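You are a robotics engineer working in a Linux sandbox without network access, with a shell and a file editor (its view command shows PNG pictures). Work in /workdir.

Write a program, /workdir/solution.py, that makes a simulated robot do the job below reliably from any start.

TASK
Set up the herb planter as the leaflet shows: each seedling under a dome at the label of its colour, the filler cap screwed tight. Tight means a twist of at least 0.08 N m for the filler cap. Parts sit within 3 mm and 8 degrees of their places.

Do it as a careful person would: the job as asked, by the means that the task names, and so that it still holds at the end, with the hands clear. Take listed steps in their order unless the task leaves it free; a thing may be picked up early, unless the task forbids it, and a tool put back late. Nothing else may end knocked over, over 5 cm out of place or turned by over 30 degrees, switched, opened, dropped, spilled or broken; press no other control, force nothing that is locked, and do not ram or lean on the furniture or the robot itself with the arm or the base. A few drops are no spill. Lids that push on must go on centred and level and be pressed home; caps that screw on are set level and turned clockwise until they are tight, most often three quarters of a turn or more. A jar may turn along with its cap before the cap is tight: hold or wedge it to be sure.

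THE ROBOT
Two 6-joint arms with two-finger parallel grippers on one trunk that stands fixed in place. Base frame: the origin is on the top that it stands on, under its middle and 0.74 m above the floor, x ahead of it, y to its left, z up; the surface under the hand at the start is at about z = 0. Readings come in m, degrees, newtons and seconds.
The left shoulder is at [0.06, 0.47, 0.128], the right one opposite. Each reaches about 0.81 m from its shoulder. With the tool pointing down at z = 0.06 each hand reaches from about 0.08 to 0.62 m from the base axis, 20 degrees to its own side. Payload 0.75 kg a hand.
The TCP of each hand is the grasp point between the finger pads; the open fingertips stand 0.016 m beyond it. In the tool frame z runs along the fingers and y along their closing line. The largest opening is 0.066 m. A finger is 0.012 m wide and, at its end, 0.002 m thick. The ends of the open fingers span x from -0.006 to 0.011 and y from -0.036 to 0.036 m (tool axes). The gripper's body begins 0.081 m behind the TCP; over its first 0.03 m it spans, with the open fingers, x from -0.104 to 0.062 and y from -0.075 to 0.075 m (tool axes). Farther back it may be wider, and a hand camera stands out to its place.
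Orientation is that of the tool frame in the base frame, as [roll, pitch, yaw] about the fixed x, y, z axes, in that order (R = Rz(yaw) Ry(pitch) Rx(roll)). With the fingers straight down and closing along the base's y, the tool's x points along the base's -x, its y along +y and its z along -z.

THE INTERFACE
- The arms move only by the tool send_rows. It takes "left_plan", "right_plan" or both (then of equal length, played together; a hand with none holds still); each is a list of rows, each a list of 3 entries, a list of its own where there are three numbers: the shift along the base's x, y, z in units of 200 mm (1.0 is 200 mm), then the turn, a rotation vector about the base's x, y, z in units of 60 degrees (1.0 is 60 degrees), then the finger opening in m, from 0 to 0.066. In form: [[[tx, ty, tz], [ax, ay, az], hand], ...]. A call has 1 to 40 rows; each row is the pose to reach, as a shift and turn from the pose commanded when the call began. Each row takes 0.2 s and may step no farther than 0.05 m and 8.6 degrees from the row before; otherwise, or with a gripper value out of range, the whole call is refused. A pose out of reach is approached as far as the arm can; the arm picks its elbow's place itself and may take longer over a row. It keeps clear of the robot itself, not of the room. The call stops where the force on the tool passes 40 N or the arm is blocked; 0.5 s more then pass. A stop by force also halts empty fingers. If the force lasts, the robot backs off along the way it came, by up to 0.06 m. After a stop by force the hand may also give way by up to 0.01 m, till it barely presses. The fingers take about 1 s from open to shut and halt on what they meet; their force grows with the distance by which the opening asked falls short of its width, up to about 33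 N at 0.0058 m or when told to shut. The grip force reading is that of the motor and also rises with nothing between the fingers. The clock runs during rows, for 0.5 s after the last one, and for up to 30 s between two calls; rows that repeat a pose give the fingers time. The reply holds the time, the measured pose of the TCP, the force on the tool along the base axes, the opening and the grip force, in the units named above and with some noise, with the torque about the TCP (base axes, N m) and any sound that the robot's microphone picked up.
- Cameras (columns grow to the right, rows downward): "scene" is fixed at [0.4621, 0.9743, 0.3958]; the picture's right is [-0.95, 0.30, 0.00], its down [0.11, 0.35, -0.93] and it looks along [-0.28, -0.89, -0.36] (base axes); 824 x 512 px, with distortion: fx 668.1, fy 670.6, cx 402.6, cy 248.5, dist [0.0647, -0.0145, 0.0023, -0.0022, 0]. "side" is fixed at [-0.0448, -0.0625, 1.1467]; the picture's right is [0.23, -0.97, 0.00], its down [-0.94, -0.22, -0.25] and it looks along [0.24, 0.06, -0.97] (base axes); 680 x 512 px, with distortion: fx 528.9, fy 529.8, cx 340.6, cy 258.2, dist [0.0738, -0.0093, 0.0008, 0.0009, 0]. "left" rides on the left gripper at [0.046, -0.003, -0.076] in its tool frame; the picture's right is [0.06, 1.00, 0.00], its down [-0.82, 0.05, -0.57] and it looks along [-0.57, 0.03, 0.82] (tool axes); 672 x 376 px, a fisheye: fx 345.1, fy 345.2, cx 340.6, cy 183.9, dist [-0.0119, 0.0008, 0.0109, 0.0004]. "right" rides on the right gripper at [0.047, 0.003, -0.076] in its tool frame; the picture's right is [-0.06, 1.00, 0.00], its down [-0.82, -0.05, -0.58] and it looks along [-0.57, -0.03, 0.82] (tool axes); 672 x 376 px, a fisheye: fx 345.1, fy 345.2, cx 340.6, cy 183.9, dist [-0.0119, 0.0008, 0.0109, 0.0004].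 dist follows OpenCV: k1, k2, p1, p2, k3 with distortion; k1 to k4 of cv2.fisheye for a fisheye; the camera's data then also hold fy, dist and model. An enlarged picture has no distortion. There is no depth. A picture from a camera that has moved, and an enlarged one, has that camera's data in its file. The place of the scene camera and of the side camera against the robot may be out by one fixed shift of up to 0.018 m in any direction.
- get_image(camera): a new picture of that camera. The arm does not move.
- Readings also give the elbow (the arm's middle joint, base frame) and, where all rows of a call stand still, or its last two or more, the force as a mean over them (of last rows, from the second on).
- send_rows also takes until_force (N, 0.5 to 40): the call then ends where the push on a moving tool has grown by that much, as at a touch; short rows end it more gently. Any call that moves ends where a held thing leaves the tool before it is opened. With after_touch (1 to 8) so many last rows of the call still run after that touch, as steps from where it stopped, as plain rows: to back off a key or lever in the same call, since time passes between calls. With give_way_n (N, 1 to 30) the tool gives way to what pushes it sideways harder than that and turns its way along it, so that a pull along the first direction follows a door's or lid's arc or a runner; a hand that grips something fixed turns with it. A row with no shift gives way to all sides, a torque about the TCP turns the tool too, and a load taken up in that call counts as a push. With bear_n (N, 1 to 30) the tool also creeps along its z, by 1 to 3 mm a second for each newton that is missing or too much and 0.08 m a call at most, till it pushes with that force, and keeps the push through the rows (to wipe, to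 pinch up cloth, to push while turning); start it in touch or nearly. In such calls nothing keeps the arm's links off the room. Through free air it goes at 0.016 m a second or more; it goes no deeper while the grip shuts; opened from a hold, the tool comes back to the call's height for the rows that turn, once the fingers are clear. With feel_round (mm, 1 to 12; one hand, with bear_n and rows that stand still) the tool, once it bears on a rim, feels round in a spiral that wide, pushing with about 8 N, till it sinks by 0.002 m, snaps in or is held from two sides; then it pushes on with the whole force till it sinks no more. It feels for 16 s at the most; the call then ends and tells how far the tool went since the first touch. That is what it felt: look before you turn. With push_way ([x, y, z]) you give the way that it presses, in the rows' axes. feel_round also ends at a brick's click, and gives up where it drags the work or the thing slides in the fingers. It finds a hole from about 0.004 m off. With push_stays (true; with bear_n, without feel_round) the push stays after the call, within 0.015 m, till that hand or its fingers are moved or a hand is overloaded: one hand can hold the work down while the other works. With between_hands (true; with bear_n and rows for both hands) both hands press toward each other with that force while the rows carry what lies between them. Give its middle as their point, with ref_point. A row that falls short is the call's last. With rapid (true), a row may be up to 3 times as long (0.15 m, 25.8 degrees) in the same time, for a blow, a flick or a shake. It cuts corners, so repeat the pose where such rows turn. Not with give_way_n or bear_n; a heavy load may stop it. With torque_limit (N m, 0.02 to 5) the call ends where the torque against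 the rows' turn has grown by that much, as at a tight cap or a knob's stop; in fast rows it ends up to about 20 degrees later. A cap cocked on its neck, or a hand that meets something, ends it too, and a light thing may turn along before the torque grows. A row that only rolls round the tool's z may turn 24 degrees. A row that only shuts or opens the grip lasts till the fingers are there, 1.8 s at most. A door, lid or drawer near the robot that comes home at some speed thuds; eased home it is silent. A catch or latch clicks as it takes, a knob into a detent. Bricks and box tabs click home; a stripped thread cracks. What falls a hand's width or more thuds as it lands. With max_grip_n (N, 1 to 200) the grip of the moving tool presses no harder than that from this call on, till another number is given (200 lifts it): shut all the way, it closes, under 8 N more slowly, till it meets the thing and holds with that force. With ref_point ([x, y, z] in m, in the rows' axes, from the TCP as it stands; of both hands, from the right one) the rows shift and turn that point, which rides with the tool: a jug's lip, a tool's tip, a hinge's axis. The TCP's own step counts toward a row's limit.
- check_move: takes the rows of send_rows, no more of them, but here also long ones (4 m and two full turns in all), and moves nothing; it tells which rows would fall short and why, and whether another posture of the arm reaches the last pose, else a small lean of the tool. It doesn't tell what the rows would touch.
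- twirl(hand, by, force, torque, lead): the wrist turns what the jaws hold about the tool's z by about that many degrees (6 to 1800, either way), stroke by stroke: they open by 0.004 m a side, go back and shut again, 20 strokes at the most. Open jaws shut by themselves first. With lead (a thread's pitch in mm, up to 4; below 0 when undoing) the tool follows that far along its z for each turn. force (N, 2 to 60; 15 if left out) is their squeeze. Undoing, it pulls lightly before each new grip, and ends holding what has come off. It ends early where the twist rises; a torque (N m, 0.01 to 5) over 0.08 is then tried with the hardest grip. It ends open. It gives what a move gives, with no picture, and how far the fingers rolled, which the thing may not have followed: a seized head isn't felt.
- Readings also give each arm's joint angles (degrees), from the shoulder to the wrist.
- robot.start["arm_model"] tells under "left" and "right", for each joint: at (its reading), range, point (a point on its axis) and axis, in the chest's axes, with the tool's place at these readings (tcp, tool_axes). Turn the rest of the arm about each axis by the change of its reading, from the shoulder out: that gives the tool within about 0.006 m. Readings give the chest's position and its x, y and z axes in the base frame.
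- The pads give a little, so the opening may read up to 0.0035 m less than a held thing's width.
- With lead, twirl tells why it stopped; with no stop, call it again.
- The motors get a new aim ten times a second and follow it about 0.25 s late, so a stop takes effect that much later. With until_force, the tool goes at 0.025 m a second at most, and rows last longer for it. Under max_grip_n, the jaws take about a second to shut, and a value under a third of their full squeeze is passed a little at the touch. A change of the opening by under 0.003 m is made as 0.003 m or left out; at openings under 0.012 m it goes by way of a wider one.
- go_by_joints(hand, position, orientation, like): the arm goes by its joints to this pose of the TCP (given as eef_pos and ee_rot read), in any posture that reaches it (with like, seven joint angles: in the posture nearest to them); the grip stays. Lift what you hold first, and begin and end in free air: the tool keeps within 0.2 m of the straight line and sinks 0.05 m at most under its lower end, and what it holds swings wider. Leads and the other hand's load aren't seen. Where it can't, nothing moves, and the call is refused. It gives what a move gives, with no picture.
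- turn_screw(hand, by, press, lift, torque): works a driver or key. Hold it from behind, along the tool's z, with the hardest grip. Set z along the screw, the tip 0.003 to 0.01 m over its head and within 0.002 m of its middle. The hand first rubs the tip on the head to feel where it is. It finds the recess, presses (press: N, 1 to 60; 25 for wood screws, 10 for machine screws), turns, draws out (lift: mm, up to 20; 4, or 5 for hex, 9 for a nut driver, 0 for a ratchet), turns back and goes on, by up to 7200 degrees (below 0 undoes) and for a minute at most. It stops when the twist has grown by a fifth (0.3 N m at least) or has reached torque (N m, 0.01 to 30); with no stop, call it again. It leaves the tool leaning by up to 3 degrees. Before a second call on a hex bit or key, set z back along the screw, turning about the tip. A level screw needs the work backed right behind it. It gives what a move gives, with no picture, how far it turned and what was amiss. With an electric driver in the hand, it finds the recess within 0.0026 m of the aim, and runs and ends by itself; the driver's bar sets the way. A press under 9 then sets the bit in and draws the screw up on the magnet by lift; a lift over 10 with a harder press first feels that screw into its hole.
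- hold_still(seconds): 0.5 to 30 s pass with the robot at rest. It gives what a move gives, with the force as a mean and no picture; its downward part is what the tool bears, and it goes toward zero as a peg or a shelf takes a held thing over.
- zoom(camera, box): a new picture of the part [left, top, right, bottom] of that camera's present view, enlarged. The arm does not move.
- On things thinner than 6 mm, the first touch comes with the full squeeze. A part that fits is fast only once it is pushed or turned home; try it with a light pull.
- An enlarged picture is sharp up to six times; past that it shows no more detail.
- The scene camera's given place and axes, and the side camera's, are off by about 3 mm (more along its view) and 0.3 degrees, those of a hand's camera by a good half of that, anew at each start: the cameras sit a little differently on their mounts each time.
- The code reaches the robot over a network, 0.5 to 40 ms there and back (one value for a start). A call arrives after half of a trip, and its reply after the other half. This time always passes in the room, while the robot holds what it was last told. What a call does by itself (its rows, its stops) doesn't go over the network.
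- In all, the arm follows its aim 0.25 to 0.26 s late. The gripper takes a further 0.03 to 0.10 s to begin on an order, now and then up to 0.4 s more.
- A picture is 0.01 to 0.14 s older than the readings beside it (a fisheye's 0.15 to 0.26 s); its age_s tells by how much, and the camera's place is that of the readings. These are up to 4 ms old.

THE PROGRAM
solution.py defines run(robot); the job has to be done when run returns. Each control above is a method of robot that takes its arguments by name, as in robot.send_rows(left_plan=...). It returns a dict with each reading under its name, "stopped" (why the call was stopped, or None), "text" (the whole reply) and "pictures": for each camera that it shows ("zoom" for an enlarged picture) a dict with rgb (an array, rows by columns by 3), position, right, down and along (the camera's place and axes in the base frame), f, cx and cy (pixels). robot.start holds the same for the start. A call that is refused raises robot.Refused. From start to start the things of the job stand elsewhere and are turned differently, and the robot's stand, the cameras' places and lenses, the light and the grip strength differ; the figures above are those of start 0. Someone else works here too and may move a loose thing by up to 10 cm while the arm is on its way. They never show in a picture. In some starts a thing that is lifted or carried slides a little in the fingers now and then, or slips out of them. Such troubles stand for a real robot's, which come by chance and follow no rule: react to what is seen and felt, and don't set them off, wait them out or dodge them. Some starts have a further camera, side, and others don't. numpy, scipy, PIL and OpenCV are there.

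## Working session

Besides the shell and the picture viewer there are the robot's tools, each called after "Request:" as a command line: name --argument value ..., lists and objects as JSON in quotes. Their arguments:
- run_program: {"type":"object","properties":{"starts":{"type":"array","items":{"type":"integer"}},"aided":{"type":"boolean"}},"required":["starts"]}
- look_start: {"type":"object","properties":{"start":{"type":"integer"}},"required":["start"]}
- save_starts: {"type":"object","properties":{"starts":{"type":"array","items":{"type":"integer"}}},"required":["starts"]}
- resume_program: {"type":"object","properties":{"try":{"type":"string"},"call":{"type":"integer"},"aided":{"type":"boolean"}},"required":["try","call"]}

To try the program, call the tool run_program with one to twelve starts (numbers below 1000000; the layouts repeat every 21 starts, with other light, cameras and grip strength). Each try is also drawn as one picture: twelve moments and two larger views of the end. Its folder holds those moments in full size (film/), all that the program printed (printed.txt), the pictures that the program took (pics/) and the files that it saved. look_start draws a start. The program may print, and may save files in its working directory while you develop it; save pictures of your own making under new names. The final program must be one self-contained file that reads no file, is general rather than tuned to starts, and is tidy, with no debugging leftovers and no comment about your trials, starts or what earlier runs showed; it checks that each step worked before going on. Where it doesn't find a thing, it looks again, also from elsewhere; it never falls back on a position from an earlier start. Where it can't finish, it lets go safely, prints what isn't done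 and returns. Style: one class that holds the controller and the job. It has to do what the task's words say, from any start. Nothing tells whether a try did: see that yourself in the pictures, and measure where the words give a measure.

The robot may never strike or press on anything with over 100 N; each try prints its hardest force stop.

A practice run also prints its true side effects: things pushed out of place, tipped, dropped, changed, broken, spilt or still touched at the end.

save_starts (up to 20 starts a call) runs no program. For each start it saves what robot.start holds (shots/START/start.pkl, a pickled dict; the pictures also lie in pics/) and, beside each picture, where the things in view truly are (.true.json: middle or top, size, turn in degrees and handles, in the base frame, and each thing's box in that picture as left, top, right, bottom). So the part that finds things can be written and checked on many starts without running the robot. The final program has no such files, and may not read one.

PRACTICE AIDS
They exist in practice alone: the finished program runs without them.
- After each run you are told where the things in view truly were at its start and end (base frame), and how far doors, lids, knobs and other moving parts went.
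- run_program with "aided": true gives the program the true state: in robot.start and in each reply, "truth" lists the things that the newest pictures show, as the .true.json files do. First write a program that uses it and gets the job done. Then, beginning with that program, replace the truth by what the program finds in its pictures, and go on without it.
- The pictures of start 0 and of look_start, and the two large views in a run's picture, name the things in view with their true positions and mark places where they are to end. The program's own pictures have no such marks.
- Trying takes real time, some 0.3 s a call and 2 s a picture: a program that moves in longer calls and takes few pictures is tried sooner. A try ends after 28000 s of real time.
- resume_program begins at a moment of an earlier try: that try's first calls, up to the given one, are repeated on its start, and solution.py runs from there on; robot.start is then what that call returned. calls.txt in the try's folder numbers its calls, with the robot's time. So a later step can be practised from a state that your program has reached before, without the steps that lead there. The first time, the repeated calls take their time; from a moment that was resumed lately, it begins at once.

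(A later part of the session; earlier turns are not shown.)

```bash
cd /workdir && python3 - <<'E'
import glob
for d in ['runs/042_start177','runs/046_start211']:
    L=[l.split() for l in open(d+'/calls.txt')]
    t=[float(l[1]) for l in L]; k=[l[3] for l in L]
    dt=[t[0]]+[b-a for a,b in zip(t,t[1:])]
    print(d)
    print(' '.join((f"{x:.1f}" if kk=='send_rows' else '|'+kk[0]) + (f"[{i+1}]" if i%20==19 else '') for i,(x,kk) in enumerate(zip(dt,k)) if i<260))
E
```

```text
runs/042_start177
5.7 8.4 6.9 3.5 |g 6.7 |g 7.0 |g 8.0 |g 5.2 |g 9.4 |g 7.8 |g 9.7 |g 10.8[20] 2.5 |g 7.5 6.9 3.5 |g 4.4 |g 7.1 |g 3.3 |g 6.1 |g 7.5 |g 6.7 |g 9.3 1.8[40] |g 6.2 |g 4.3 8.4 |g 9.0 5.4 |g 6.1 |g |z 3.8 |g 1.9 1.7 |g 2.3 2.4 3.1[60] 7.9 |g 2.8 |g 2.0 1.4 1.5 1.6 1.5 1.3 2.4 1.3 |g 6.8 |g 1.7 1.8 |g 2.3 1.4[80] 1.3 1.4 1.3 2.3 2.5 7.7 |g 2.2 |g 9.2 1.1 |g |z 2.1 1.6 1.3 1.4 1.5 1.3 2.4[100] 1.3 |g 9.7 1.1 8.1 |g 1.7 1.7 |g 1.9 2.4 1.9 8.7 3.6 |g 2.3 |g 1.9 1.3 1.4[120] 5.4 1.3 2.3 1.3 |g 9.2 2.1 8.7 1.3 |g 2.1 1.7 |g 2.4 2.3 6.6 1.3 7.4 1.4 6.1[140] 1.4 4.5 1.4 7.3 1.4 4.6 1.3 3.2 1.5 1.3 2.2 1.3 |g 9.4 8.5 1.2 |g 2.3 1.8 |g[160] 2.5 1.4 1.3 2.4 5.0 1.3 6.2 1.3 6.6 1.3 7.8 1.3 5.9 1.0 1.4 1.5 1.3 2.2 1.3 |g[180] 9.9 4.7 |g 1.9 1.8 |g 2.1 1.3 2.4 2.5 8.9 4.0 |g 2.8 |g 2.1 1.3 1.4 1.5 1.3[200] 1.4 1.9 1.4 |g 9.6 |g 1.9 1.7 |g 2.2 2.4 2.5 8.6 2.9 |g 2.8 |g 2.1 1.4 1.5[220] 1.7 1.3 2.0 1.3 |g 10.0 4.7 |g 8.9 1.5 |g 4.4 |g 8.5 |g 1.7 1.7 |g 1.8 1.4[240] 2.3 2.6 8.8 7.9 |g 3.0 |g 1.9 1.6 1.3 1.4 1.9 1.4 |g 8.3 |g 2.2 1.8 |g 2.9[260]
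runs/046_start211
3.5 3.6 6.9 3.5 |g 5.6 |g 6.9 |g 4.3 |g 6.9 |g 8.9 |g 7.4 |g 10.3 1.7 |g[20] 7.3 |g 6.5 6.9 3.5 |g 4.4 |g 6.7 |g 4.4 |g 7.3 |g 7.0 |g 5.4 |g 9.5 1.8[40] |g 5.8 |g 4.0 7.6 3.1 |g 4.9 |g 8.0 2.6 8.2 |g 6.2 |g |z 6.6 |g 2.0 1.7[60] |g 2.3 1.4 2.3 3.2 8.1 |g 3.2 |g 2.1 1.4 1.3 1.6 1.3 1.4 1.4 2.3 1.4 |g 8.5[80] 8.6 1.6 |g 1.9 1.7 |g 2.4 2.3 2.4 8.1 |g 2.0 |g 9.0 2.1 |g |z 1.9 1.4 1.3[100] 1.4 1.4 1.4 1.3 1.6 1.3 2.4 1.4 |g 14.5 9.1 6.3 |g 1.6 1.5 |g 2.0 2.4 2.0 9.2[120] 6.3 |g 2.0 |g 1.6 1.4 1.3 1.4 2.2 1.5 |g 9.5 4.2 8.7 2.1 |g 1.7 1.7 |g 2.0[140] 1.3 2.4 1.9 7.7 |g 2.1 |g 1.9 1.3 1.4 1.3 1.4 2.2 1.3 |g 9.6 2.2 |g 2.2 1.8[160] |g 2.3 2.4 5.0 1.3 6.2 1.4 6.9 1.4 5.0 1.3 5.4 1.4 4.6 1.4 2.0 1.3 1.4 2.2 1.3[180] |g 9.2 8.6 0.9 |g 2.0 1.7 |g 2.4 1.3 1.4 2.3 4.7 1.4 4.6 1.3 4.6 1.4 4.6 1.3[200] 5.5 1.2 1.3 1.8 1.3 2.2 1.4 |g 8.6 4.0 |g 1.8 1.8 |g 1.9 1.4 2.3 2.6 8.7 2.2[220] |g 2.6 |g 1.9 1.6 1.5 1.4 1.9 1.4 |g 9.6 |g 1.9 1.8 |g 2.1 1.4 2.3 2.6 8.8[240] 3.8 |g 2.6 |g 2.0 1.6 1.5 1.3 2.0 1.4 |g 10.0 1.2 |g 1.9 1.7 |g 1.9 1.5 2.3[260]
```

```bash
cd /workdir && python3 - <<'E'
import glob
for d in sorted(glob.glob('runs/046_*')):
    L=[l.split() for l in open(d+'/calls.txt')]
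    t=[float(l[1]) for l in L]; k=[l[3] for l in L]
    dt=[t[0]]+[b-a for a,b in zip(t,t[1:])]
    i=0;out=[]
    while i<len(k):
        j=i
        while j<len(k) and k[j]=='send_rows': j+=1
        seq=dt[i:j]
        if 100<i<280 and j-i>=9 and sum(4.3<=x<=9 for x in seq)>=1 and any(2.2<=a<=2.6 and b>=3.2 for a,b in zip(seq[:5],seq[1:6])): out.append((i+1,' '.join(f'{x:.1f}' for x in seq)))
        i=j+1
    print(d)
    for r in out: print('   ',r)
E
```

```text
runs/046_start211
    (162, '2.3 2.4 5.0 1.3 6.2 1.4 6.9 1.4 5.0 1.3 5.4 1.4 4.6 1.4 2.0 1.3 1.4 2.2 1.3')
    (189, '2.4 1.3 1.4 2.3 4.7 1.4 4.6 1.3 4.6 1.4 4.6 1.3 5.5 1.2 1.3 1.8 1.3 2.2 1.4')
runs/046_start212
    (177, '2.3 1.3 2.4 5.3 1.4 4.5 1.4 5.3 1.4 6.1 1.4 6.2 1.3 7.4 1.3 2.8 1.3 1.3 2.2 1.4')
    (205, '2.3 2.4 4.5 1.4 6.1 1.4 4.5 1.4 4.6 1.3 4.5 1.2 1.3 3.6 1.3 2.2 1.3')
runs/046_start213
    (140, '2.3 2.3 6.2 1.4 4.9 1.4 5.4 1.3 6.2 1.4 5.8 1.3 5.5 1.4 1.9 1.4 1.3 2.2 1.4')
    (167, '2.4 1.4 1.4 2.4 4.6 1.3 5.0 1.4 5.8 1.3 5.4 1.4 4.3 1.0 1.4 1.3 1.4 2.2 1.3')
runs/046_start214
    (146, '2.1 2.3 4.5 1.4 4.7 1.3 5.0 1.4 4.6 1.3 5.0 1.3 6.2 1.3 2.3 1.4 1.3 2.1 1.3')
    (173, '2.1 2.4 4.5 1.3 4.6 1.4 4.5 1.3 4.6 1.3 5.4 1.0 1.4 2.1 1.4 2.1 1.3')
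runs/046_start215
    (156, '2.4 2.3 5.0 1.3 6.6 1.3 4.9 1.4 4.5 1.4 4.5 1.3 4.6 1.3 2.4 1.3 1.3 2.2 1.3')
    (183, '2.4 2.3 4.6 1.3 5.0 1.3 4.6 1.3 4.6 1.3 4.5 1.1 1.4 1.6 1.4 2.1 1.4')
runs/046_start216
    (191, '2.4 1.3 2.3 5.0 1.3 5.0 1.3 4.9 1.5 7.3 1.3 7.4 1.3 7.0 1.3 1.9 1.3 1.4 2.1 1.3')
    (219, '2.4 2.3 4.5 1.4 8.1 1.4 5.7 1.4 4.5 1.4 5.3 1.1 1.3 1.3 1.3 2.2 1.3')
runs/046_start217
    (140, '2.3 2.3 4.6 1.4 5.7 1.4 6.6 1.3 7.4 1.3 4.6 1.6 5.3 1.4 2.7 1.4 1.3 2.2 1.3')
    (167, '2.5 1.3 2.4 6.5 1.4 7.3 1.4 6.2 1.3 4.6 1.3 7.2 1.0 1.3 3.6 1.3 2.2 1.3')
runs/046_start218
    (142, '2.2 2.4 4.5 1.4 5.3 1.4 4.5 1.3 7.0 1.4 4.5 1.4 4.5 1.4 2.3 1.4 1.3 2.2 1.3')
    (169, '2.3 2.4 4.6 1.3 6.6 1.3 5.0 1.3 5.0 1.3 6.2 1.1 1.3 1.9 1.3 2.2 1.3')
runs/046_start219
    (132, '2.4 2.3 5.7 1.3 6.6 1.3 4.9 1.3 4.6 1.3 4.5 1.3 4.6 1.3 1.9 1.4 1.3 2.1 1.3')
    (159, '2.4 1.3 1.4 2.3 4.5 1.4 5.0 1.3 4.5 1.4 4.5 1.3 2.8 2.3 1.8 1.4 1.2 1.3 2.1 1.3')
runs/046_start220
    (156, '2.5 1.4 1.3 1.4 2.3 4.6 1.3 8.2 1.4 8.1 1.4 6.0 1.3 5.0 1.3 4.6 1.3 2.6 1.4 1.3 2.2 1.3')
    (186, '2.2 2.3 4.6 1.3 6.2 1.3 6.2 1.3 5.8 1.3 4.3 1.4 1.3 1.6 1.4 2.2 1.3')
runs/046_start221
    (175, '2.4 2.4 4.5 1.4 5.0 1.3 5.3 1.4 5.3 1.4 5.4 1.3 4.5 1.4 2.3 1.4 1.3 2.1 1.4')
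    (202, '2.3 1.3 2.3 4.6 1.4 4.6 1.4 4.9 1.3 4.6 1.3 3.8 1.2 1.3 2.9 1.3 2.2 1.3')
runs/046_start222
    (155, '2.1 1.3 2.3 4.5 1.4 4.5 1.3 5.4 1.3 4.5 1.4 4.5 1.3 4.6 1.3 1.9 1.3 1.3 2.2 1.3')
    (183, '2.1 1.4 2.3 4.5 1.3 5.0 1.3 5.8 1.3 4.5 1.3 4.7 1.2 1.3 3.9 1.3 2.1 1.4')
```

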